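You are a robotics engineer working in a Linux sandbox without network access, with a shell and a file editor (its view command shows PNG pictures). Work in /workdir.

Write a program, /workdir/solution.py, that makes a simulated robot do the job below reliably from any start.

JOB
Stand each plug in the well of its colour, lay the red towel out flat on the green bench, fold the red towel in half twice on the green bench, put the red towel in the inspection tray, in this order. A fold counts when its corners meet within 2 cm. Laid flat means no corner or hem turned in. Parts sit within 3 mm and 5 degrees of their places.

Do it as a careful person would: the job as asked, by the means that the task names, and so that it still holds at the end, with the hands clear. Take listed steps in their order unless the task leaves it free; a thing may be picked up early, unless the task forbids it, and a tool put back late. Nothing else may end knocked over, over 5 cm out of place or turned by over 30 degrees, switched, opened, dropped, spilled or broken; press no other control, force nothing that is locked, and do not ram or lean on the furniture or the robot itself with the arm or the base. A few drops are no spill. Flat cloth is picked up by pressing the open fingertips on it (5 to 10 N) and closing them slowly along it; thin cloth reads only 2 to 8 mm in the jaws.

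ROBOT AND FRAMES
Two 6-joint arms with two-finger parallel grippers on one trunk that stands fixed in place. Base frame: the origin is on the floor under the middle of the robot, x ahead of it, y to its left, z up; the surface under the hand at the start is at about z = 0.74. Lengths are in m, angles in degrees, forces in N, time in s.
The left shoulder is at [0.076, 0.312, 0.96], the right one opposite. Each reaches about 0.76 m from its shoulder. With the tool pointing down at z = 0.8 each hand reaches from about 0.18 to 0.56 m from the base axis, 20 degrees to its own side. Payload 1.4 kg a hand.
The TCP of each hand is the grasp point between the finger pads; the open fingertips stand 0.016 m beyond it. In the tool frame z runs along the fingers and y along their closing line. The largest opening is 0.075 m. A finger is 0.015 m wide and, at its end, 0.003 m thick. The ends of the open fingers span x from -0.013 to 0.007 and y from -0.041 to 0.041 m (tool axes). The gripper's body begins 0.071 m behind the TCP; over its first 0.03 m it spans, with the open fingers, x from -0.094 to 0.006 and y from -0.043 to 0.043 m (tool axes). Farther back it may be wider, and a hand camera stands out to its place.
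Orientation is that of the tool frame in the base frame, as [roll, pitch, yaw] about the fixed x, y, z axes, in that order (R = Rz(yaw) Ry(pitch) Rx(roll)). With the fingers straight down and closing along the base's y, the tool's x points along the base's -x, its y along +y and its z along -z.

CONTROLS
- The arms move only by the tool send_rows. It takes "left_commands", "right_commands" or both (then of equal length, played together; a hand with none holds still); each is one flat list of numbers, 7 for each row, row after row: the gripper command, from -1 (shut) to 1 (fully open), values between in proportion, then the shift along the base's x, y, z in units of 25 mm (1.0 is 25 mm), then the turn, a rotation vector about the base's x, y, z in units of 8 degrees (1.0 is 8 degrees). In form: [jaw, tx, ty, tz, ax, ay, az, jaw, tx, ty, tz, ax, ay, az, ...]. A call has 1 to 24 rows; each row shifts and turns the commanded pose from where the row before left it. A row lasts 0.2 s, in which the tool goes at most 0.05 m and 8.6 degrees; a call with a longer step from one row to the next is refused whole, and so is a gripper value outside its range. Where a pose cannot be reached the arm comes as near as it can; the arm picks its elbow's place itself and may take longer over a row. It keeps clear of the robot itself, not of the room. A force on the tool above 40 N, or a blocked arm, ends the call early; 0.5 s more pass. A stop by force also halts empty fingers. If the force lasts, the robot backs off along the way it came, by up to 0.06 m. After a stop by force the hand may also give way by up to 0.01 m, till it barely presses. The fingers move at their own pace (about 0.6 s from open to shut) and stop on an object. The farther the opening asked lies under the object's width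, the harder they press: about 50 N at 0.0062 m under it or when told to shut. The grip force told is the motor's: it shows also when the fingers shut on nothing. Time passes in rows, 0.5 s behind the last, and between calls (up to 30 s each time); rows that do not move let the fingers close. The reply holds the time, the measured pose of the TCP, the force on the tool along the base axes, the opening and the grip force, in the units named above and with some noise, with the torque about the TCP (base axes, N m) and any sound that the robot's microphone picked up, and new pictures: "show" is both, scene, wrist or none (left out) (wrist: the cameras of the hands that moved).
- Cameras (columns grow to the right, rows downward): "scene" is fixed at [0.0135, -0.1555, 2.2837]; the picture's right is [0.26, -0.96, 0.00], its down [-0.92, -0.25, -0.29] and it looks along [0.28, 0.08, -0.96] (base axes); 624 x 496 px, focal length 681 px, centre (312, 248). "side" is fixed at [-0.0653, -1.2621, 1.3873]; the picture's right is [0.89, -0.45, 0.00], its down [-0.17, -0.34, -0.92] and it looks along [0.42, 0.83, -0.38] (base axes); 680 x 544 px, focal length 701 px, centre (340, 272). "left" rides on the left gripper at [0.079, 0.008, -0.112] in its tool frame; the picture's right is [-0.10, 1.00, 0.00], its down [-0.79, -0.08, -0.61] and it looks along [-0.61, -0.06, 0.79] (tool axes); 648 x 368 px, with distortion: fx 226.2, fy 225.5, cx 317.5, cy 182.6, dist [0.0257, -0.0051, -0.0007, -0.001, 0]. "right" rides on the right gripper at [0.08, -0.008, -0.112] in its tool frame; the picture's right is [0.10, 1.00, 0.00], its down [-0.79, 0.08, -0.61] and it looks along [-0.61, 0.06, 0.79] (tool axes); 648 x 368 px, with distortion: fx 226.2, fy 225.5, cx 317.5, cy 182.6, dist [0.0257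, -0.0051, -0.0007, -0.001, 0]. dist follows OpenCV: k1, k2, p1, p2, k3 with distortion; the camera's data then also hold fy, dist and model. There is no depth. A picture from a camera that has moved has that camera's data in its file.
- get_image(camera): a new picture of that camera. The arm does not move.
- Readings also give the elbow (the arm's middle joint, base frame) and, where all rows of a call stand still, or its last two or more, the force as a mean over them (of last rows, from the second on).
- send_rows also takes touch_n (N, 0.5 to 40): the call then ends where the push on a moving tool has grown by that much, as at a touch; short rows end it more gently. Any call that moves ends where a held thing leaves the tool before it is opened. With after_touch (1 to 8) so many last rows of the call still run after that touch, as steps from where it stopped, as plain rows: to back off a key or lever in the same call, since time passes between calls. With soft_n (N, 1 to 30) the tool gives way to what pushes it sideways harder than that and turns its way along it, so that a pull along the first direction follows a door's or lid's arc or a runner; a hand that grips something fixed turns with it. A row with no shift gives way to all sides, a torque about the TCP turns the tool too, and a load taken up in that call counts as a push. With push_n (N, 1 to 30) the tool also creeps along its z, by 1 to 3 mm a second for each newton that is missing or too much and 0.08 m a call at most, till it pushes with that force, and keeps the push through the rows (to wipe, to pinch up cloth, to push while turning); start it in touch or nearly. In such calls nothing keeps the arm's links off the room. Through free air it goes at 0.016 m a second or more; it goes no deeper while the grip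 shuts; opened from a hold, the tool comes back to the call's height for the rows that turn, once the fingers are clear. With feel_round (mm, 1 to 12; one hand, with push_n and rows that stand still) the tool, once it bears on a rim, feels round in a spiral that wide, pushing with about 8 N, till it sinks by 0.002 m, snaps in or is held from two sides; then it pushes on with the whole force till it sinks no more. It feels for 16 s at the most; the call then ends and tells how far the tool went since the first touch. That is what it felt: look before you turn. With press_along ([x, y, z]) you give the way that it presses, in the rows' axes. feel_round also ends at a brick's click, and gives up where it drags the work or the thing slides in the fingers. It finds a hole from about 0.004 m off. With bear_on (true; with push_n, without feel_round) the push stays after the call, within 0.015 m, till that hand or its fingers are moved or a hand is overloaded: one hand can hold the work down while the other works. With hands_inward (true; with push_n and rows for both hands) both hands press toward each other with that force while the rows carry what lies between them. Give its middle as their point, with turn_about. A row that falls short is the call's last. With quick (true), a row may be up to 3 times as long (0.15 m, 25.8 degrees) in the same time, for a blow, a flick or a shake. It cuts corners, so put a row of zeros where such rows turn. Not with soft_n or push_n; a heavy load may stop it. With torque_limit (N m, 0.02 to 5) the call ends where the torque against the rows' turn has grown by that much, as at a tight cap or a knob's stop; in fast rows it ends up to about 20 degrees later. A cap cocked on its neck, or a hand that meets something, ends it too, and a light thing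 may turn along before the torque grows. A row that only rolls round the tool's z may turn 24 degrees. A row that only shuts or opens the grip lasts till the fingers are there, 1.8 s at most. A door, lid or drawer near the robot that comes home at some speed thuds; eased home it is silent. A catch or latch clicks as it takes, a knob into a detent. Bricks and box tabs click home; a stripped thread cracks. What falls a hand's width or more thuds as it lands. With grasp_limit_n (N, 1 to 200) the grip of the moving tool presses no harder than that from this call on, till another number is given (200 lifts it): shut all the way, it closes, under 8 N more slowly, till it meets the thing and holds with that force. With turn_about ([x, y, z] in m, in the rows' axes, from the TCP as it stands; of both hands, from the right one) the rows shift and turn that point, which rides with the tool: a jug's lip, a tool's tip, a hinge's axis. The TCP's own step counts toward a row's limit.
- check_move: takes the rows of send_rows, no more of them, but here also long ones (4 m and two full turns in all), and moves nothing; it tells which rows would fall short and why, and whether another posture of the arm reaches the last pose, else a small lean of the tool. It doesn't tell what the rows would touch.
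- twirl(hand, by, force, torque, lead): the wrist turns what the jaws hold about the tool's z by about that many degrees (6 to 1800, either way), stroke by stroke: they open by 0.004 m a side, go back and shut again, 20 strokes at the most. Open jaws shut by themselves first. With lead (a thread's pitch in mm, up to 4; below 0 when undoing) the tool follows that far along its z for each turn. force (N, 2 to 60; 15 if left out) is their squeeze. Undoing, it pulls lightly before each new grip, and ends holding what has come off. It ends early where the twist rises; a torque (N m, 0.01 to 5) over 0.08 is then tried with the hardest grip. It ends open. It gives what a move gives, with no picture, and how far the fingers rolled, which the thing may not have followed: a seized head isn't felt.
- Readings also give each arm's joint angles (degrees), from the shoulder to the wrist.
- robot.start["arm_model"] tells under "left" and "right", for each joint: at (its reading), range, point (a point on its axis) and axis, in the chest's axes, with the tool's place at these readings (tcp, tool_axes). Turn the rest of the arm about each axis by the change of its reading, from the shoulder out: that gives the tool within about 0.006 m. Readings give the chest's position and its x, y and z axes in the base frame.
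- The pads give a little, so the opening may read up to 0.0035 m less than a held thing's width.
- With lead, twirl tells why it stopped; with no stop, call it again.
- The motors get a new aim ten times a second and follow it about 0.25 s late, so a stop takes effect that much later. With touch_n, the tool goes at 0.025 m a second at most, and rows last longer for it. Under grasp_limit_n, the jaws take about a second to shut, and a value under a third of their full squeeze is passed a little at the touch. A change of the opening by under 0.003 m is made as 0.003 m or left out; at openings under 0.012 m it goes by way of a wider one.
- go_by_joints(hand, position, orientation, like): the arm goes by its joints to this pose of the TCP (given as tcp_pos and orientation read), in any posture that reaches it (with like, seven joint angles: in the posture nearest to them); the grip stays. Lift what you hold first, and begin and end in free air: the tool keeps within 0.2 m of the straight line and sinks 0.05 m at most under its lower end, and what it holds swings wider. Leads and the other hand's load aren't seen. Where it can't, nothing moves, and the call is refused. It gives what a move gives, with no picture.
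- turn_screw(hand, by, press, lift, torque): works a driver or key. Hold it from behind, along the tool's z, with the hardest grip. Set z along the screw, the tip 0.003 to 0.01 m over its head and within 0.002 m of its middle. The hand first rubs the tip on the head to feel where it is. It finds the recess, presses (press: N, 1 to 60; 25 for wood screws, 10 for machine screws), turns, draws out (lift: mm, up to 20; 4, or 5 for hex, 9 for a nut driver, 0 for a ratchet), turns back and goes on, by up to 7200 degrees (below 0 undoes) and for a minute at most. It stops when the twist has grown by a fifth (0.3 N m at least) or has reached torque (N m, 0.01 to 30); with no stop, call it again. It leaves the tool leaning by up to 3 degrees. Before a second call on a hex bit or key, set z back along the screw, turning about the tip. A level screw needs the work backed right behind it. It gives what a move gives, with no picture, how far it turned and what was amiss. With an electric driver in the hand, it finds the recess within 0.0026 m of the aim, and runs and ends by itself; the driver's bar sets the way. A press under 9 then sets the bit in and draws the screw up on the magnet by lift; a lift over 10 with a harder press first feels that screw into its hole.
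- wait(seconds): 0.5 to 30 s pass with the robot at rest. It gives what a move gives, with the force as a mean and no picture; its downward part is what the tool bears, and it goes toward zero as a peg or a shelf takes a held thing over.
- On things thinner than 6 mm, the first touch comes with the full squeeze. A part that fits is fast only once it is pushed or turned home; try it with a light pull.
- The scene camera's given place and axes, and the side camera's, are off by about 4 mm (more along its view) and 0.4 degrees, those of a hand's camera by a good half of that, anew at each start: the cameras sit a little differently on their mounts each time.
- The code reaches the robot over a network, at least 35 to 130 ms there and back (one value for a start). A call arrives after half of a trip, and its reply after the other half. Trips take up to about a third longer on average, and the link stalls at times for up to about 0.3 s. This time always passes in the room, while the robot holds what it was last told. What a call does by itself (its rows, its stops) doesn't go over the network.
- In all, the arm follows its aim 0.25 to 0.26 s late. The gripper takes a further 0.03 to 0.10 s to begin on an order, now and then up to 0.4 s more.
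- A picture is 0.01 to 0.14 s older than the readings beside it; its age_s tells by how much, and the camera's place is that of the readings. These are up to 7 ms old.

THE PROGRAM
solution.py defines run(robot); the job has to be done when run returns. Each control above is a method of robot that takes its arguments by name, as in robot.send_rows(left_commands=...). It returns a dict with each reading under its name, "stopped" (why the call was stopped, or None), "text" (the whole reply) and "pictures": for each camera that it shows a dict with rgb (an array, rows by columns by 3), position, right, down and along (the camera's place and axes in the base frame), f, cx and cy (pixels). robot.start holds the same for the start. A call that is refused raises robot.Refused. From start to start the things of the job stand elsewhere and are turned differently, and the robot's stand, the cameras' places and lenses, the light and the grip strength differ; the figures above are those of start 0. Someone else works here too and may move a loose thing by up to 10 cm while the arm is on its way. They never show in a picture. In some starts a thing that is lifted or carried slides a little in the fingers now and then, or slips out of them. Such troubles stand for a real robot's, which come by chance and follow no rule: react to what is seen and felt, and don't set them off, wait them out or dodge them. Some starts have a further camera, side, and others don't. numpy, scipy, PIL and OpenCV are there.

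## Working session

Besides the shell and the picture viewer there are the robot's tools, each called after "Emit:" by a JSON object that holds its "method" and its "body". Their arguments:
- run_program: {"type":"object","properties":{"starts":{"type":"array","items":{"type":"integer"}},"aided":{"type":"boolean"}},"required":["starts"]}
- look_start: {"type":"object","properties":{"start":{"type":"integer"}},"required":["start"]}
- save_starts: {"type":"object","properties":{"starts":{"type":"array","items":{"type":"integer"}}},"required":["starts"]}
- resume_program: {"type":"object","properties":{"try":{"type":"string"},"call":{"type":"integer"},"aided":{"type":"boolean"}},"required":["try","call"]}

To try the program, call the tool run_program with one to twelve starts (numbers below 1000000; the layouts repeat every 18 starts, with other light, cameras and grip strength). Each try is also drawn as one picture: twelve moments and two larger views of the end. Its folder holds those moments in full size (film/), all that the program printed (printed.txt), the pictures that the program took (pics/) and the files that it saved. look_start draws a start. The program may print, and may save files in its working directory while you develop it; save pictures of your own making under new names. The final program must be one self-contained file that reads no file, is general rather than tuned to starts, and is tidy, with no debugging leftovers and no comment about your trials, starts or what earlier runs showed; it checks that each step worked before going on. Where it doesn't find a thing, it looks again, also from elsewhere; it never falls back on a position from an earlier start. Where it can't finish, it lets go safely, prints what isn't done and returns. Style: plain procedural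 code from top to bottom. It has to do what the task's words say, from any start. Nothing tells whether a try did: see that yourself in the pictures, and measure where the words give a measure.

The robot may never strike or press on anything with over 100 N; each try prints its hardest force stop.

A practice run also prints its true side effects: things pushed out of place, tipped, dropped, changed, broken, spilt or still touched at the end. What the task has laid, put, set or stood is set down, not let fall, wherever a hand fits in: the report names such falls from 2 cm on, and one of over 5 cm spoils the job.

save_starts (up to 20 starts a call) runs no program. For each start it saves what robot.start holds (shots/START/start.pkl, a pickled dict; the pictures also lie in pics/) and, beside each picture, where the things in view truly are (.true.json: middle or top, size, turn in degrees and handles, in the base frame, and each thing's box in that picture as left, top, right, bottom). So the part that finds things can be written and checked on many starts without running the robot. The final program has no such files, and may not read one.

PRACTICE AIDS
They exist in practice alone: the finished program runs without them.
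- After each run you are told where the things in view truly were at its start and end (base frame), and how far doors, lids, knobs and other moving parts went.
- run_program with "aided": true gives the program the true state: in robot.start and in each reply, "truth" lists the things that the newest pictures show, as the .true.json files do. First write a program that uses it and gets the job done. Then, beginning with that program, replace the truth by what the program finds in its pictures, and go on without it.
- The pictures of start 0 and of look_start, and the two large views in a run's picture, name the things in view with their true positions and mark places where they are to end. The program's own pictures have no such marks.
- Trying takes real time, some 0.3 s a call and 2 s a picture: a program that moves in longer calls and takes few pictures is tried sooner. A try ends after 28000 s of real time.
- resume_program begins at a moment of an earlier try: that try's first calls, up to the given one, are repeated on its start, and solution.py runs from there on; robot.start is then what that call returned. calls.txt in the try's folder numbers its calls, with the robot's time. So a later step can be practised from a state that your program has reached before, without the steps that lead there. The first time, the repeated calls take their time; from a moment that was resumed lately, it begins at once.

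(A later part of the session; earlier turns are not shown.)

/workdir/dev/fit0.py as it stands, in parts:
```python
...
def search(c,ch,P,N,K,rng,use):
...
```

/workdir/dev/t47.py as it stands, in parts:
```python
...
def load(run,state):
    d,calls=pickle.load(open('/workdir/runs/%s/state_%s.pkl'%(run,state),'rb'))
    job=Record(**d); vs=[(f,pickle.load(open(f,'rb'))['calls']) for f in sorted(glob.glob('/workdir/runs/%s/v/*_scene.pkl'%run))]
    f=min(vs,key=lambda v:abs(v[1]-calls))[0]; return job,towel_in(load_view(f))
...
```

View /workdir/dev/a.png

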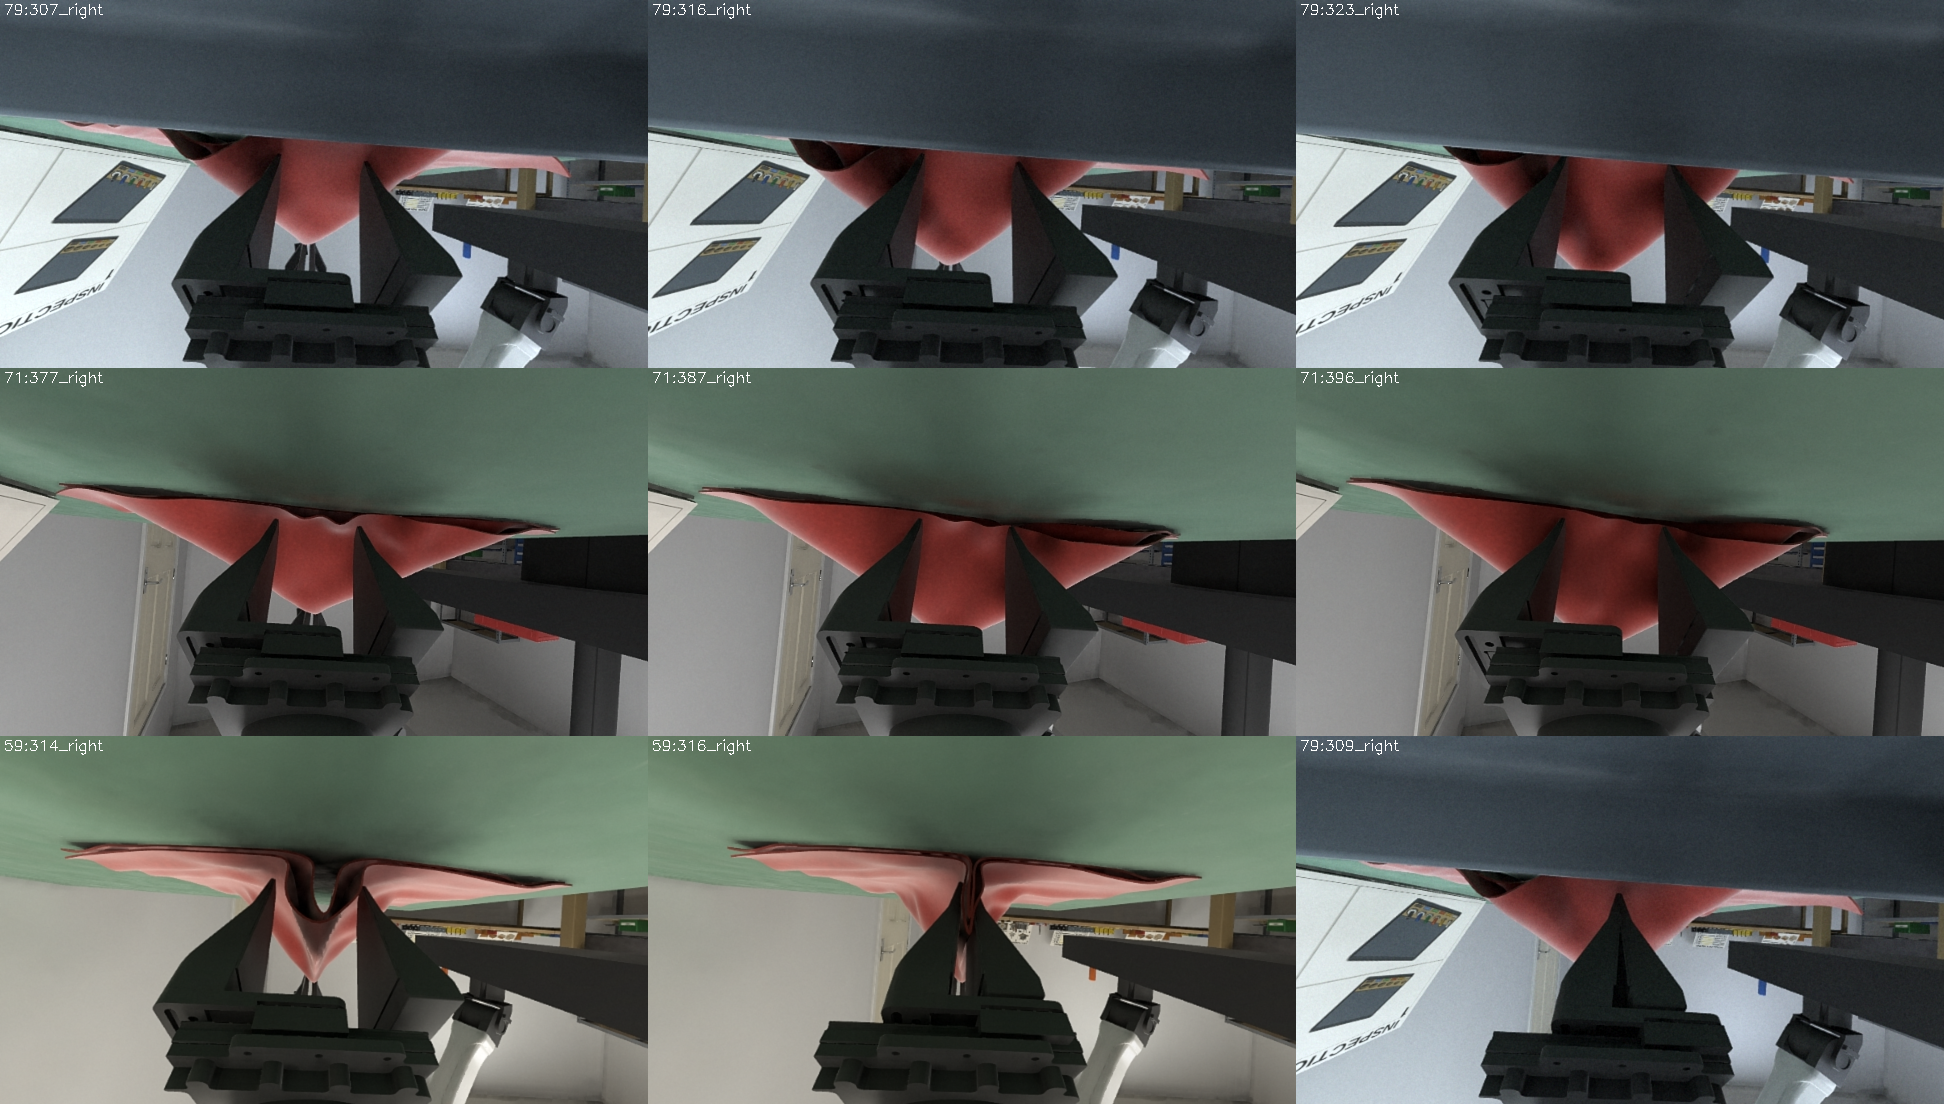

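```bash
cd /workdir; sed -n 270,274p runs/119_start20/calls.txt | cut -c1-150; cat > dev/m4.py <<'E'
import sys,re,glob,cv2,numpy as np,json,os,pickle
ims=[]
for s in sys.argv[2:]:
    d='/workdir/runs/%s_start%s/'%(sys.argv[1],s); L=open(d+'notes.txt').read().split('\n')
    pics=sorted(glob.glob(d+'pics/*_left.png'))[1:]
    vs=[(pickle.load(open(f,'rb')),f) for f in sorted(glob.glob(d+'v/*_left.pkl'))]
    for i,l in enumerate(L):
        if 'CHECKPOINT fold_again' in l:
            p=[x for x in L[i:i+12] if 'pinched left' in x]; f=[x for x in L[i:i+4] if 'FOLD 1' in x]
            if not p or not f: continue
            c=int(p[0].split()[0][1:-1]); v=max((v for v,_ in vs if v['calls']<c),key=lambda v:v['calls']); ref=cv2.imdecode(v['png'],1)
            k=next(k for k in range(len(pics)-1,-1,-1) if np.array_equal(cv2.imread(pics[k]),ref))
            print(s,c,re.sub(r'np.float64\([\d.]+\)|array','',f[0])[14:60],p[0][18:])
            im=cv2.imread(pics[k+1])[70:270,170:470]; im=cv2.resize(im,None,fx=1.6,fy=1.6,interpolation=cv2.INTER_CUBIC)
            cv2.putText(im,'%s %s'%(s,re.search(r' w ([\d.]+)',p[0]).group(1)),(3,16),0,0.6,(0,255,255),2); ims.append(im)
cols=4
while len(ims)%cols: ims.append(ims[0]*0)
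cv2.imwrite('/workdir/dev/a.png',np.vstack([np.hstack(ims[i:i+cols]) for i in range(0,len(ims),cols)]))
E
python3 dev/m4.py 119 20 63 59 18 71 49 28 79 80 31 22
```

```text
270 468.5 s send_rows
271 476.9 s send_rows
272 477.0 s get_image
273 479.4 s send_rows
274 481.6 s send_rows
20 271 , [(([-0.143,  0.216,  0.   ]), -90, 30), (([-  [-0.14   0.215  0.017] F [0.3, 0.1, 10.2] w 0.0038 23.8  [-0.14   0.207  0.004]
63 229 , [(([-0.146,  0.133,  0.   ]), -90, 38), (([-  [-0.143  0.131  0.017] F [0.8, 1.7, 9.2] w 0.0034 28.5  [-0.143  0.121  0.004]
59 246 , [(([-0.143,  0.249,  0.   ]), -91, 30), (([-  [-0.139  0.247  0.017] F [0.9, 0.7, 10.8] w 0.0035 25.6  [-0.14   0.238  0.003]
18 241 , [(([-0.144,  0.115,  0.   ]), -90, 38), (([-  [-0.139  0.113  0.017] F [0.1, 2.0, 12.0] w 0.0032 27.5  [-0.139  0.102  0.005]
71 262 , [(([-0.162,  0.189,  0.   ]), -74, 38), (([-  [-0.155  0.186  0.017] F [-0.7, 0.4, 9.0] w 0.0034 28.0  [-0.152  0.176  0.005]
49 309 , [(([-0.148,  0.103,  0.   ]), -89, 38), (([-  [-0.142  0.1    0.018] F [-2.1, 1.7, 10.2] w 0.0029 24.2  [-0.142  0.09   0.006]
28 254 , [(([-0.141,  0.049,  0.   ]), -92, 38), (([-  [-0.139  0.045  0.018] F [0.5, 1.2, 11.3] w 0.0029 23.3  [-0.139  0.035  0.006]
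79 285 , [(([-0.151,  0.05 ,  0.   ]), -89, 38), (([-  [-0.148  0.049  0.017] F [-1.1, 1.5, 10.1] w 0.0027 27.0  [-0.148  0.039  0.005]
80 246 , [(([-0.142,  0.151,  0.   ]), -91, 30), (([-  [-0.139  0.149  0.017] F [-1.6, 1.6, 10.7] w 0.0026 27.2  [-0.139  0.14   0.003]
80 451 , [(([-0.142,  0.153,  0.   ]), -92, 22), (([-  [-0.139  0.152  0.017] F [-3.6, 2.1, 7.0] w 0.0026 23.7  [-0.139  0.146  0.002]
31 483 , [(([-0.147,  0.103,  0.   ]), -89, 46), (([-  [-0.141  0.099  0.016] F [-1.6, 0.8, 9.8] w 0.0024 24.2  [-0.141  0.087  0.005]
22 491 , [(([-0.152,  0.25 ,  0.   ]), -85, 30), (([-  [-0.149  0.246  0.017] F [-1.6, 1.9, 10.8] w 0.0022 25.7  [-0.148  0.238  0.004]
```

View /workdir/dev/a.png

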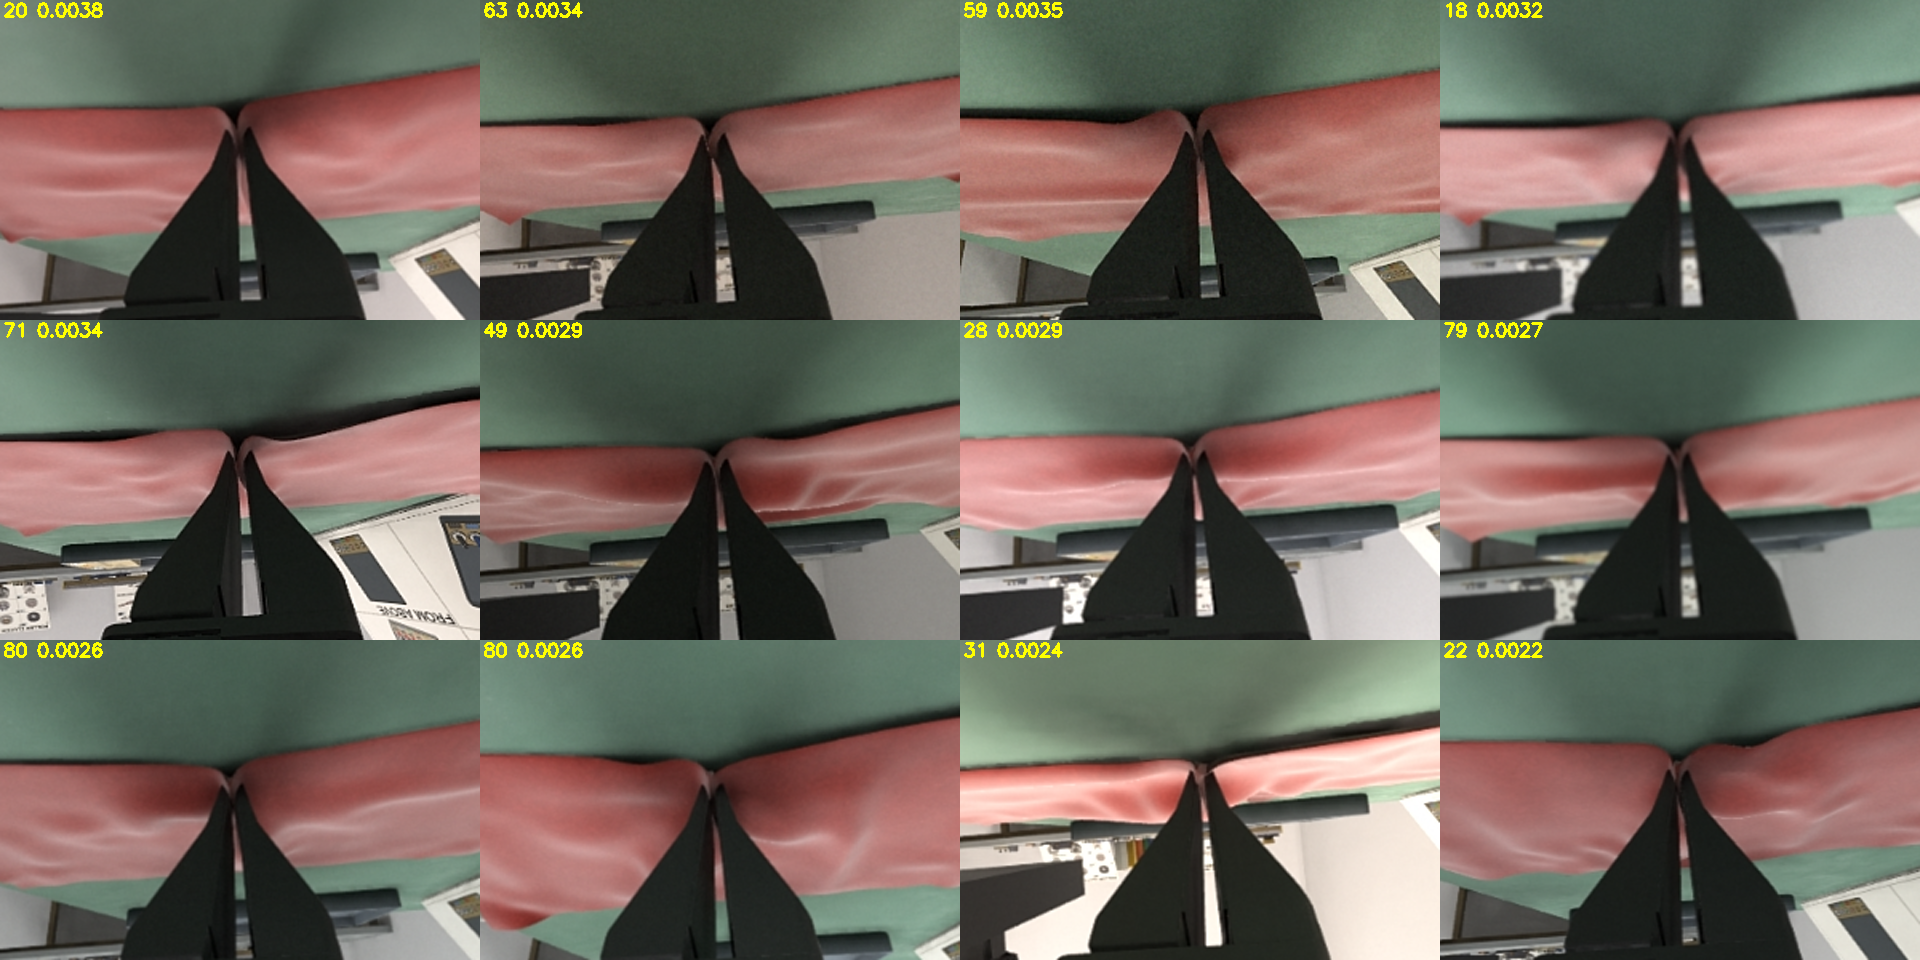

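```bash
cd /workdir; grep -n -B14 -A10 "passed its limit" runs/119_start22/notes.txt | cut -c1-200; cat src/62_plug_moves.py
```

```text
185-[218]   plug blue 0.99 [ 0.959  2.328 -0.   ] (array([-0.245, -0.05 ,  0.028]), 0) 0.0 
186-[225] gripped right [-0.242 -0.047  0.044] F [-2.0, -0.5, -0.5] w 0.0148 49.9 
187-[228] view right agree 102 surprise 0.6 [-0.424  0.398  0.053] [-0.029 -0.069 -0.142]
188-[228]   rack 51 [ 0.108 -0.144 -3.08 ]
189-[233] view right agree 79 surprise 0.7 [-0.45   0.211 -0.735] [ 0.097  0.031 -0.028]
190-[233]   rack 39 [ 0.055  0.029 -1.794]
191-[233]   held blue w 0.0148 1.69 (array([ 0.661,  2.381, -0.184]), array([0.729, 1.572, 0.283]), 1) drift [-0.484  0.328 -0.832]
192-[236] down right [-0.253 -0.348  0.052] F [0.0, 0.9, 0.1] w 0.0148 49.9  [ 0.246  0.031 -0.472]
193-[239] view right agree 87 surprise 0.3 [-0.288  0.016 -0.379] [ 0.033 -0.002 -0.071]
194-[239]   plug blue 0.99 [ 0.664  0.222 -0.   ] (array([-0.254, -0.348,  0.036]), 0) 0.0 [ 0.    -0.984  0.   ]
195-[239] PLAN orange left 12.2015 [0.129 0.354 0.   ] [0. 0. 1.] [-0.249 -0.038  0.   ] 46.0
196-[243] view left agree 48 surprise 4.0 [-0.953  0.417 -2.293] [0.191 0.315 0.025]
197-[243]   plug orange 0.95 [ 1.434  3.759 -0.   ] (array([0.13 , 0.354, 0.028]), 0) 0.0 
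198-[252] gripped left [0.136 0.357 0.051] F [-5.1, 1.2, -0.5] w 0.0148 50.1 
199:[253] STOP stopped in row 5 (left hand): the force on the tool passed its limit at 40 N (the readings are from after the 
200-[256] set down left [-0.244 -0.048  0.049] F [-0.7, 2.4, 4.8] w 0.0148 49.7  [ 0.002 -0.006 -0.   ]
201-[258] PLAN orange right 2.2305 [-0.249 -0.038  0.   ] [0. 0. 1.] [-0.253 -0.267  0.008] 12.0
202-[264] view right agree 69 surprise 0.9 [-0.01  -0.956  0.615] [ 0.     0.077 -0.062]
203-[264]   plug orange None None (array([-0.242, -0.053,  0.028]), 0) None 
204-[266] view right agree 113 surprise 0.2 [ 0.145  0.053 -0.098] [0.048 0.043 0.092]
205-[266]   plug orange None None (array([-0.242, -0.053,  0.028]), 0) None 
206-[270] view left agree 127 surprise 3.9 [-1.598 -0.127  1.014] [-0.103  0.388 -0.065]
207-[270]   plug orange 0.98 [ 0.128  1.128 -1.761] (array([-0.242, -0.053,  0.028]), 0) 0.0 
208-[270] PLAN orange right 4.9293 [-0.242 -0.052  0.   ] [0. 0. 1.] [-0.253 -0.267  0.008] -15.0
209-[275] view right agree 77 surprise 1.9 [1.16  0.464 0.185] [ 0.054 -0.215  0.028]


# ---------------------------------------------------------------- finding the plugs

def loose_colours(job):
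    return [colour for colour in COLOURS if colour not in job.seated]


def lost_colours(job):
    return [colour for colour in COLOURS if colour not in job.plugs]


def look_at_bench(job):
    """A picture from above with both arms out of the way; it renews what is known of the rack and the towel."""
    points = map_points()[::20, ::20].reshape(-1, 3)
    for hand in 2 * HANDS:
        park(job, hand, points[np.all(np.abs(points[:, :2]) < BENCH_HALF, 1)])
    view = scene_view(job)
    rack = find_rack(view)
    if rack is not None and max(length(well_place(rack, c) - well_place(job.rack, c)) for c in COLOURS) > 0.003:
        job.rack = rack
        for colour in job.seated:
            job.plugs[colour].foot = well_place(rack, colour) + WELL_FLOOR * EZ
    red = blobs(grown(shrunk(top_view(view, view.red, 0.015) > 0.5, 2), 2))
    job.towel_map = red[0] if red else np.zeros(map_points().shape[:2], bool)
    return view


def viewpoints(job, target):
    """Poses from which a hand's camera sees a place from above, each from another side than those before."""
    options, sights = [], []
    for hand, turn, lean, back in itertools.product(HANDS, range(-135, 136, 45), (10, 30, 50), (0.14, 0.22)):
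        out = heading(target - arm_base(job, hand))
        for toward in (out, out + np.radians(turn)):
            axes = tool_axes(out + np.radians(turn), np.radians(lean), toward)
            place = at_height(target, 0.04) - back * axes[:, 2]
            q = motor_joints(job, hand, place, axes)
            if slack(q) > 4 and room(job, hand, q) > 0.02:
                sight = unit(target - place - axes @ job.arms[hand].mount_place)
                options.append(Record(hand=hand, place=place, axes=axes, q=q, sight=sight, cost=3 * back + 1.5 * sight[2]))
    while options:
        apart = lambda option: min([length(option.sight - sight) for sight in sights] + [0.7])
        best = min(options, key=lambda option: option.cost - 3 * apart(option)
                   + 0.1 * np.abs(option.q - read_joints(job, option.hand)).max())
        sights.append(best.sight)
        options = [option for option in options if apart(option) > 0.25]
        yield best


def note_plug(job, colour, fit):
    """Keep where a plug was found, and whether that is in its well."""
    if fit.up[2] > np.cos(np.radians(14)):
        fit.foot, fit.up = handle_middle(fit) - GRIP_HEIGHT * EZ, EZ
        ground = float(tray_height(job, fit.foot))
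        fit.foot[2] = min([ground] + [WELL_FLOOR] * (ground == RACK_TOP), key=lambda floor: abs(floor - fit.foot[2]))
        if length(fit.foot - well_place(job.rack, colour) - WELL_FLOOR * EZ) < 0.005:
            job.seated.add(colour)
    job.plugs[colour] = fit


def is_plug(job, colour, fit):
    """Whether to trust a fit. The wells and the rim of the tray look much like a black plug that has fallen."""
    doubtful = colour == "black" and fit.up[2] < 0.97 and tray_height(job, handle_middle(fit), 0.02) == RACK_TOP
    return fit.score > 0.52 + 0.18 * doubtful and all(length(handle_middle(fit) - handle_middle(other)) > 0.012 for other in job.plugs.values())


def strange_spots(job, view):
    """Where a view shows something small on the bench that is not known."""
    strange = (top_view(view, np.maximum(view.bench, view.red), 0.01) < 0.35) & np.all(np.abs(map_points()[..., :2]) < BENCH_HALF, -1)
    parts = blobs(shrunk(strange & (height_chart(job, 0.02) == 0), 3))
    return [at_height(map_place(np.argwhere(part).mean(0)), 0.0) for part in parts if part.sum() * CELL ** 2 < 0.002][:4]


def inspect(job, target, count=3):
    """Look at a place from several sides for the plugs that are lost."""
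    views = []
    for point in itertools.islice(viewpoints(job, target), count):
        if not lost_colours(job):
            break
        travel(job, point.hand, point.place, point.axes, rest=1)
        views.append(hand_view(job, point.hand))
        for colour in lost_colours(job):
            fits = filter(None, (plug_in_two(job, (earlier, views[-1]), colour, target) for earlier in views[:-1]))
            fit = max(fits, key=lambda fit: fit.score, default=None)
            check_plug(job, colour, fit)  #DEV
            if fit and is_plug(job, colour, fit):
                note_plug(job, colour, fit)


def search_plugs(job, everywhere):
    """Look for the lost plugs where the scene camera shows something like them and round the towel; then, if so told, all over."""
    view = look_at_bench(job)
    leads = strange_spots(job, view) + [fit.foot for lying in (False, True) for fit in plugs_in(job, view, lost_colours(job), lying).values()]
    if job.towel_map.any():
        leads.append(at_height(map_place(np.argwhere(job.towel_map).mean(0)), 0.0))
    if everywhere:
        leads += [at_height(job.rack, 0.0)] + [np.array([x, y, 0.0]) for x in (-0.25, 0.0) for y in (0.32, 0.0, -0.32)]
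    for i, lead in enumerate(leads):
        if all(length(lead - earlier) > 0.05 for earlier in leads[:i]):
            inspect(job, lead)


# ---------------------------------------------------------------- standing the plugs in their wells

def drift(job, hand, view):
    """How far the tool, as its camera finds it, is from where the arm's model has it."""
    return view.tool[0] - pose(job, hand)[0]


def settle(job, hand, place, axes):
    """Take out the last millimetres that friction leaves."""
    for _ in range(3):
        if length(pose(job, hand)[0] - place) < 0.0008:
            break
        move(job, {hand: [(place, axes)]}, rest=1)


def refit_plug(view, colour, plug):
    """Where a view shows a plug that is about where it was, or None. A flat sight says little about the distance."""
    middle = handle_middle(plug)
    fit = fit_plug([view], colour, [*middle, np.arccos(plug.up[2]), heading(plug.up)], [0.016, 0.016, 0, 0, 0.3 * (plug.up[2] < 1)])
    sight = unit(middle - view.place)
    away = unit(at_height(sight, 0.0))
    fit.foot = fit.foot - away * ((handle_middle(fit) - middle) @ away) * ramp(-sight[2], 0.6, 0.1)
    return fit if fit.score > 0.4 and length(handle_middle(fit) - middle) < 0.012 else None


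def take_plug(job, colour, hold):
    """Look at the plug closely, grip its handle and lift it. Returns its foot in the tool frame, or None."""
    hand, plug = hold.hand, job.plugs.pop(colour)
    job.arms[hand].opening = PLUG_OPENING
    travel(job, hand, grip_place(colour, plug.foot, plug.up, hold.axes) + 0.06 * EZ, hold.axes, rest=1)
    view = hand_view(job, hand)
    fit = refit_plug(view, colour, plug) or (plug if colour in job.confirmed else None)
    job.confirmed.discard(colour)
    check_plug(job, colour, fit)  #DEV
    if fit is None:
        return None
    foot, axes = fit.foot - drift(job, hand, view), rotation(EZ * (heading(fit.up) - heading(plug.up)) * (plug.up[2] < 1)) @ hold.axes
    place = grip_place(colour, foot, fit.up, axes)
    move(job, {hand: [(place + 0.032 * EZ, axes)]}, speed=0.08, rest=1)
    settle(job, hand, place + 0.032 * EZ, axes)
    if move(job, {hand: [(place, axes)]}, speed=0.04, rest=1, touch_n=TOUCH):
        settle(job, hand, place, axes)
    if pose(job, hand)[0][2] - place[2] < 0.008:
        set_jaws(job, hand, 0.0, rows=2)
    place, held = pose(job, hand)
    state(job, hand, "gripped")  #DEV
    width = job.reply[hand + "_grip_width"]
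    if not 0.009 < width < (0.016 if fit.up[2] < 1 else 0.019):
        set_jaws(job, hand, PLUG_OPENING)
        shift(job, hand, 0.07 * EZ)
        if fit.up[2] < 0.3 and abs(width + 0.001 - 2 * FOOT_RADIUS[colour]) < 0.002:
            # The jaws met the foot: the plug lies the other way round.
            job.plugs[colour] = Record(foot=at_height(fit.foot + PLUG_TOP * fit.up, fit.foot[2]), up=fit.up * [-1, -1, 1])
        return None
    job.arms[hand].least_width = 0.007
    shift(job, hand, CARRY_RISE * EZ, speed=0.10)
    return held.T @ (foot - place) * [1, 0, 1]


def carry_plug(job, hold, grip, foot):
    """Bring the held plug over a place, at the height that clears the other things."""
    travel(job, hold.hand, at_height(foot, CARRY_RISE) - hold.axes @ grip, hold.axes, height=0.08, rest=1)


def release_plug(job, hand):
    set_jaws(job, hand, PLUG_OPENING, rows=2)
    shift(job, hand, 0.06 * EZ, speed=0.08, rest=1)


def set_plug_down(job, colour, hold, grip):
    carry_plug(job, hold, grip, hold.foot)
    place = hold.foot - hold.axes @ grip
    move(job, {hold.hand: [(place + 0.02 * EZ, hold.axes)]}, speed=0.08, rest=1)
    move(job, {hold.hand: [(place - 0.008 * EZ, hold.axes)]}, speed=0.025, rest=1, touch_n=TOUCH)
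    state(job, hold.hand, "set down", pose(job, hold.hand)[0] - place)  #DEV
    release_plug(job, hold.hand)
    job.plugs[colour] = Record(foot=hold.foot, up=hold.up)


def well_in_view(job, view, colour):
    """The middle of a well's floor as this view shows it; None if the rack isn't where it was."""
    edges = lambda change: [rack_edges(job.rack + change), well_edges(job.rack + change, loose_colours(job))]
    change, _, agreeing = fit_edges(lambda _: view, edges, np.diag([0.002, 0.002, 0.012]) ** 2, (5, 3, 2))
    note("  rack", agreeing, change * 1000)  #DEV
    return well_place(job.rack + change, colour) + WELL_FLOOR * EZ if agreeing >= 18 else None


def insert_plug(job, colour, hold, grip):
    """Lower the held plug into its well and let go; if it won't go in, keep it and return False."""
    hand, axes, well, depth = hold.hand, hold.axes, hold.foot, RACK_TOP - WELL_FLOOR
    carry_plug(job, hold, grip, well)
    if well_in_view(job, hand_view(job, hand), colour) is None:
        return False
    for attempt in range(4):
        above = well - axes @ grip + (depth + 0.011) * EZ
        move(job, {hand: [(above, axes)]}, speed=0.08, rest=1)
        settle(job, hand, above, axes)
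        view = hand_view(job, hand)
        seen = well_in_view(job, view, colour)
        well = well if seen is None else seen
        tcp, held = view.tool
        fit = fit_foot(view, colour, tcp + held @ grip, EZ, np.array([0.0025, 0.001, 0.001 if attempt else 0.002]))
        check_held(job, hand, colour, view, grip, fit)  #DEV
        grip = held.T @ (fit.foot - tcp) if fit.score > 0.8 else grip
        place = well - held @ grip - drift(job, hand, view)
        settle(job, hand, at_height(place, above[2]), axes)
        move(job, {hand: [(place - 0.002 * EZ, axes)]}, speed=0.025, rest=1, touch_n=TOUCH)
        left = pose(job, hand)[0][2] - place[2]
        state(job, hand, "down", (pose(job, hand)[0] - place) * 1000)  #DEV
        if left > depth / 2 and attempt > 0:
            send(job, {hand: [[jaw(job, hand), 0, 0, 0, 0, 0, 0]] * 3}, push_n=8, feel_round=5, press_along=[0, 0, -1])
            state(job, hand, "felt", (pose(job, hand)[0] - place) * 1000, job.reply["text"][-200:])  #DEV
        if pose(job, hand)[0][2] - place[2] < depth / 2:
            release_plug(job, hand)
            return True
        grip = grip - held.T @ EZ * np.clip(left - depth, -0.002, 0.008)
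        shift(job, hand, 0.025 * EZ, speed=0.05)
    return False


def shows_seated(job, view, colour):
    well = well_place(job.rack, colour) + WELL_FLOOR * EZ
    fit = fit_plug([view], colour, [*well + GRIP_HEIGHT * EZ, 0, 0], [0.008, 0.008, 0, 0, 0])
    check_plug(job, colour, fit, well)  #DEV
    return fit.score > 0.33 and length(fit.foot - well) < 0.006


def move_plug(job, colour, plan):
    """Carry out a plan, and look for the plug again if it isn't where it should be."""
    hand, where = plan.take.hand, plan.take.foot
    try:
        grip = take_plug(job, colour, plan.take)
        job.tries[colour] += grip is None or plan.last
        if grip is None:
            job.misses.append(plan.take)
        elif not plan.last:
            set_plug_down(job, colour, plan.put, grip)
        elif insert_plug(job, colour, plan.put, grip):
            where = plan.put.foot
            if shows_seated(job, hand_view(job, hand), colour):
                note_plug(job, colour, Record(foot=where, up=EZ))
        else:
            set_plug_down(job, colour, plan.take, grip)
            look_at_bench(job)
    except (Slipped, Trouble) as trouble:
        print("Starting again with the %s plug:" % colour, trouble)
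        note("SLIPPED", colour, trouble)  #DEV
        where = at_height(pose(job, hand)[0], 0.0)
        if is_holding(job, hand):
            job.arms[hand].least_width = -1.0
            shift(job, hand, where + 0.03 * EZ - pose(job, hand)[0], speed=0.025, touch_n=TOUCH)
        release_plug(job, hand)
    if colour not in job.plugs:
        inspect(job, where)
        if colour in job.plugs and length(job.plugs[colour].foot - plan.take.foot) < 0.008:
            job.confirmed.add(colour)


def next_plug(job):
    """The colour of the plug that is easiest to take and a plan for it, or None."""
    def effort(colour):
        plug = job.plugs[colour]
        takes = ways_to_hold(job, surroundings(job, colour), colour, plug.foot, plug.up, HOLDS, range(0, 360, 45))
        return min([take.cost for take in takes.values()] + [30]) + 2 * job.tries[colour]

    for colour in sorted((colour for colour in loose_colours(job) if colour in job.plugs), key=effort):
        plan = plan_plug(job, colour)
        if plan is not None:
            note("PLAN", colour, plan.take.hand, plan.cost, plan.take.foot, plan.take.up, plan.put.foot, np.degrees(np.arcsin(-plan.take.axes[2, 0])))  #DEV
            return colour, plan
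    return None


def seat_plugs(job):
    view = look_at_bench(job)
    for colour, fit in plugs_in(job, view, lost_colours(job)).items():
        if fit.score > 0.6:
            note_plug(job, colour, fit)
    if lost_colours(job):
        search_plugs(job, everywhere=False)
    stuck = 0
    for _ in range(40):
        choice = next_plug(job)
        if choice is not None:
            move_plug(job, *choice)
        elif not loose_colours(job) or stuck == 7:
            break
        else:
            stuck += 1
            job.plugs = {colour: job.plugs[colour] for colour in job.seated}
            if stuck % 3 != 1:
                move_towel_aside(job)
            search_plugs(job, everywhere=stuck in (4, 7))
```

```bash
cd /workdir; H=0.15 python3 dev/u7.py 6 119_start20:330 119_start63:289 119_start59:304 119_start79:343 119_start18:300 119_start71:320 119_start79:308 119_start71:283 119_start20:294 119_start28:286 119_start80:472 119_start49:334; cat src/40_motion.py
```

```text
# ---------------------------------------------------------------- moving

def finger_corners(opening, side):
    """Corners of a hull round one finger, in the tool frame."""
    levels = ((TIP, -0.010, 0.003), (-0.064, -0.094, 0.027))
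    return np.array([[x, side * (opening / 2 + y), z] for z, back, thick in levels
                     for x in (back, 0.006) for y in (0.0, thick)])


def arm_balls(job, hand, q, opening=FULL_OPEN):
    """Middles and radii of balls that cover the hand and the arm, in the bench frame."""
    place, axes, (shoulder, elbow, wrist, cuff) = chain(hand, q)
    half = opening / 2
    tool = np.array([[-0.002, side * (half + 0.002), 0.008, 0.009] for side in (-1, 1)]
                    + [[-0.018, side * (half + 0.006), -0.022, 0.022] for side in (-1, 1)]
                    + [[x, side * (half + 0.010), -0.056, 0.020] for side in (-1, 1) for x in (-0.008, -0.044, -0.078)]
                    + [[-0.044, 0, -0.085, 0.056], [-0.044, 0, -0.140, 0.036], [0.030, 0, -0.125, 0.020],
                       [0.085, 0, -0.117, 0.028]])
    motor = cuff + 0.055 * unit(np.cross(cuff - wrist, np.cross(EZ, direction(q[0]))))
    links = [motor, cuff, (cuff + wrist) / 2, *np.linspace(wrist, elbow, 6), *np.linspace(elbow, shoulder, 5)[1:]]
    middles = np.vstack([place + tool[:, :3] @ axes.T, links])
    return (middles - job.origin) @ job.frame, np.r_[tool[:, 3], 0.04, 0.045, 0.06, [0.045] * 5, 0.06, [0.045] * 4]


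def arm_mask(job, view, hand):
    """The pixels of a view that an arm may cover."""
    mask = np.zeros(view.light.shape, np.uint8)
    for middle, radius in zip(*arm_balls(job, hand, read_joints(job, hand), job.reply[hand + "_grip_width"])):
        depth = (middle - view.place) @ view.axes[:, 2]
        if depth > 0.4 * length(middle - view.place):
            size = view.focal[0] * (1.15 * radius + 0.015) * length(middle - view.place) / depth ** 2
            cv2.circle(mask, tuple(np.round(project(view, middle)).astype(int).tolist()), int(size), 1, -1)
    return mask > 0


def stand_mask(job, view):
    """The pixels of a view that the slab under the arms covers."""
    return shape_mask(view, (np.array(list(itertools.product(*np.transpose(SLAB)))) - job.origin) @ job.frame)


def box_distance(points, low, high):
    return length(np.maximum(np.maximum(low - points, points - high), 0))


def leaflet_distance(job, points):
    if job.leaflet is None:
        return np.ones(np.shape(points)[:-1])
    local = (points - job.leaflet.foot) @ job.leaflet.axes
    return box_distance(local, [0, -job.leaflet.half, -0.2], [0.3, job.leaflet.half, 0.315])


def fixed_distance(job, points):
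    """Distance of points from the robot's own stand, from the leaflet and from the row of plugs once it is complete."""
    in_base = points @ job.frame.T + job.origin
    distances = [box_distance(in_base, *SLAB), box_distance(in_base, *POST), leaflet_distance(job, points)]
    if len(job.seated) == len(COLOURS):
        distances.append(box_distance((points - in_rack(job.rack, WELLS_MIDDLE)) @ rotation(EZ * job.rack[2]), *PLUG_ROW))
    return np.min(distances, 0)


def arm_gap(balls, others):
    return (length(balls[0][:, None] - others[0]) - balls[1][:, None] - others[1]).min()


def room(job, hand, q, opening=FULL_OPEN, other=None):
    """Least gap between this arm and the stand, the leaflet and the other arm."""
    middles, radii = arm_balls(job, hand, q, opening)
    gap = (fixed_distance(job, middles) - radii)[:-2].min()
    return gap if other is None else min(gap, arm_gap((middles, radii), other))


def other_hand(hand):
    return HANDS[1 - HANDS.index(hand)]


def is_holding(job, hand):
    return job.arms[hand].least_width > 0


def other_balls(job, hand):
    return arm_balls(job, other_hand(hand), read_joints(job, other_hand(hand)))


def send(job, rows, **options):
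    """Play rows (by hand) in calls of 24 at most, until one is stopped."""
    count = len(next(iter(rows.values())))
    show = options.pop("show", None)
    for first in range(0, count, 24):
        commands = {hand + "_commands": np.ravel(steps[first:first + 24]).tolist() for hand, steps in rows.items()}
        last = {"show": show} if show and first + 24 >= count else {}
        job.reply = job.robot.send_rows(**commands, **options, **last)
        for hand in HANDS:
            if job.reply[hand + "_grip_width"] < job.arms[hand].least_width:
                job.arms[hand].least_width = -1.0
                raise Slipped("it slipped out of the %s hand" % hand)
        if job.reply["stopped"]:
            return False
    return True


def jaw(job, hand):
    return float(np.clip(2 * job.arms[hand].opening / FULL_OPEN - 1, -1, 1))


def follow(job, paths, speed=0.15, rest=0, **options):
    """Lead hands through poses of the motors (base frame) in straight lines, in step with each other."""
    rows = {hand: [] for hand in paths}
    here = {hand: read_pose(job.reply, hand) for hand in paths}
    for goals in zip(*paths.values()):
        goals = dict(zip(paths, goals))
        steps = {hand: np.r_[(goals[hand][0] - here[hand][0]) / 0.025,
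                             np.degrees(rotation_vector(goals[hand][1] @ here[hand][1].T)) / 8] for hand in paths}
        count = max(1, *(int(np.ceil(max(length(step[:3]) / (8 * speed), length(step[3:]) / min(1.0, 8 * speed))))
                         for step in steps.values()))
        for hand in paths:
            rows[hand] += [[jaw(job, hand), *steps[hand] / count]] * count
        here = goals
    for hand in paths:
        rows[hand] += [[jaw(job, hand), 0, 0, 0, 0, 0, 0]] * rest
    return send(job, rows, **options)


def move(job, paths, **options):
    """Lead hands through true poses (bench frame) in straight lines."""
    return follow(job, {hand: [chain(hand, motor_joints(job, hand, np.asarray(place, float), axes))[:2]
                               for place, axes in path] for hand, path in paths.items()}, **options)


def shift(job, hand, by, **options):
    place, axes = read_pose(job.reply, hand)
    return follow(job, {hand: [(place + job.frame @ by, axes)]}, **options)


def set_jaws(job, hands, opening, rows=1, **options):
    """Open or shut the jaws of one hand or of several, over so many rows."""
    steps = {}
    for hand in [hands] if isinstance(hands, str) else hands:
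        before = 2 * job.reply[hand + "_grip_width"] / FULL_OPEN - 1
        job.arms[hand].opening, job.arms[hand].least_width = opening, -1.0
        steps[hand] = [[value, 0, 0, 0, 0, 0, 0] for value in np.linspace(min(before, 1), jaw(job, hand), rows + 1)[1:]]
    return send(job, steps, **options)


def joint_path(job, hand, goal, height):
    """Joint angles from here to the goal with the fingertips at least so high, clear of everything; or None."""
    here, other = read_joints(job, hand), other_balls(job, hand)
    opening = job.reply[hand + "_grip_width"]

    def raised(q, by):
        place, axes, _ = chain(hand, q)
        return joints_for(hand, place + by * EZ, axes)

    def tip_height(q):
        return chain(hand, q)[0][2] - TIP - job.origin[2]

    wanted = min(0.015, room(job, hand, here, opening, other) - 0.003, room(job, hand, goal, opening, other) - 0.003)
    lowest = min(height, tip_height(here), tip_height(goal)) - 0.01
    folded = lambda q: np.r_[q[0], FOLDED[1:5], q[5]]
    for stops in ([], [raised((here + goal) / 2, 0.05)], [raised(here, 0.06), raised(goal, 0.06)],
                  [raised(here, 0.14), raised(goal, 0.14)], [folded((here + goal) / 2)], [folded(here), folded(goal)]):
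        stops = [here, *stops, goal]
        path = []
        for a, b in zip(stops, stops[1:]):
            turn = np.degrees(max(np.abs(b - a).max(), length(rotation_vector(chain(hand, b)[1] @ chain(hand, a)[1].T))))
            path += list(np.linspace(a, b, 2 + int(max(turn / 7.5, length(chain(hand, b)[0] - chain(hand, a)[0]) / 0.036)))[1:])
        if all(slack(q) > min(0, slack(here)) and tip_height(q) > lowest and room(job, hand, q, opening, other) > wanted
               for q in path):
            return path
    return None


def swing(job, hand, goal, height=0.10, beside=False, **options):
    """Go through free air to these joint angles. The other arm makes way, unless this one is to work beside it."""
    path = joint_path(job, hand, goal, height)
    tight = path is None or min(arm_gap(arm_balls(job, hand, q), other_balls(job, hand)) for q in path) < 0.05
    if tight and not beside and not is_holding(job, other_hand(hand)):
        park(job, other_hand(hand), away=True)
        path = joint_path(job, hand, goal, height)
    if path is None:
        raise Trouble("the %s arm has no clear way" % hand)
    return follow(job, {hand: [chain(hand, q)[:2] for q in path]}, **{"speed": 0.22, **options})


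def travel(job, hand, place, axes, height=0.10, beside=False, **options):
    """Go to a pose by way of free air: up, across and down."""
    here, held = pose(job, hand)
    if here[2] - TIP < height - 0.01:
        move(job, {hand: [(at_height(here, height + TIP), held)]})
    if place[2] - TIP >= height - 0.01:
        return swing(job, hand, motor_joints(job, hand, place, axes), height, beside, **options)
    swing(job, hand, motor_joints(job, hand, at_height(place, height + TIP), axes), height, beside)
    return move(job, {hand: [(place, axes)]}, **options)


FOLDED = np.radians([0, -28, 118, 82, 0, 0])


def covered_share(job, hand, q, points):
    """The share of these points that the arm would hide from the scene camera."""
    middles, radii = arm_balls(job, hand, q)
    sights = unit(points - job.scene.place)
    off = length(np.cross(sights[:, None], middles - job.scene.place))
    return np.mean(np.any(off < 1.15 * radii + 0.02, 1))


def park(job, hand, keep_in_view=None, away=False):
    """Fold the arm out of the way of the other one, or out of the scene camera's sight of some points."""
    here = read_joints(job, hand)
    if keep_in_view is not None and covered_share(job, hand, here, keep_in_view) == 0:
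        return
    outward = 1 if hand == "left" else -1
    choices = [np.r_[np.radians(turn) * outward, FOLDED[1:]] for turn in ([75] if away else range(-60, 136, 15))]
    cost = lambda q: abs(q[0] - here[0]) + (0 if away else 300 * covered_share(job, hand, q, keep_in_view))
    place, axes = pose(job, hand)
    if place[2] < 0.10:
        move(job, {hand: [(at_height(place, 0.11), axes)]})
    for q in sorted(choices, key=cost):
        if np.abs(q - here).max() < 0.05:
            return
        path = joint_path(job, hand, q, 0.10)
        if path is not None:
            follow(job, {hand: [chain(hand, step)[:2] for step in path]}, speed=0.22)
            return
```

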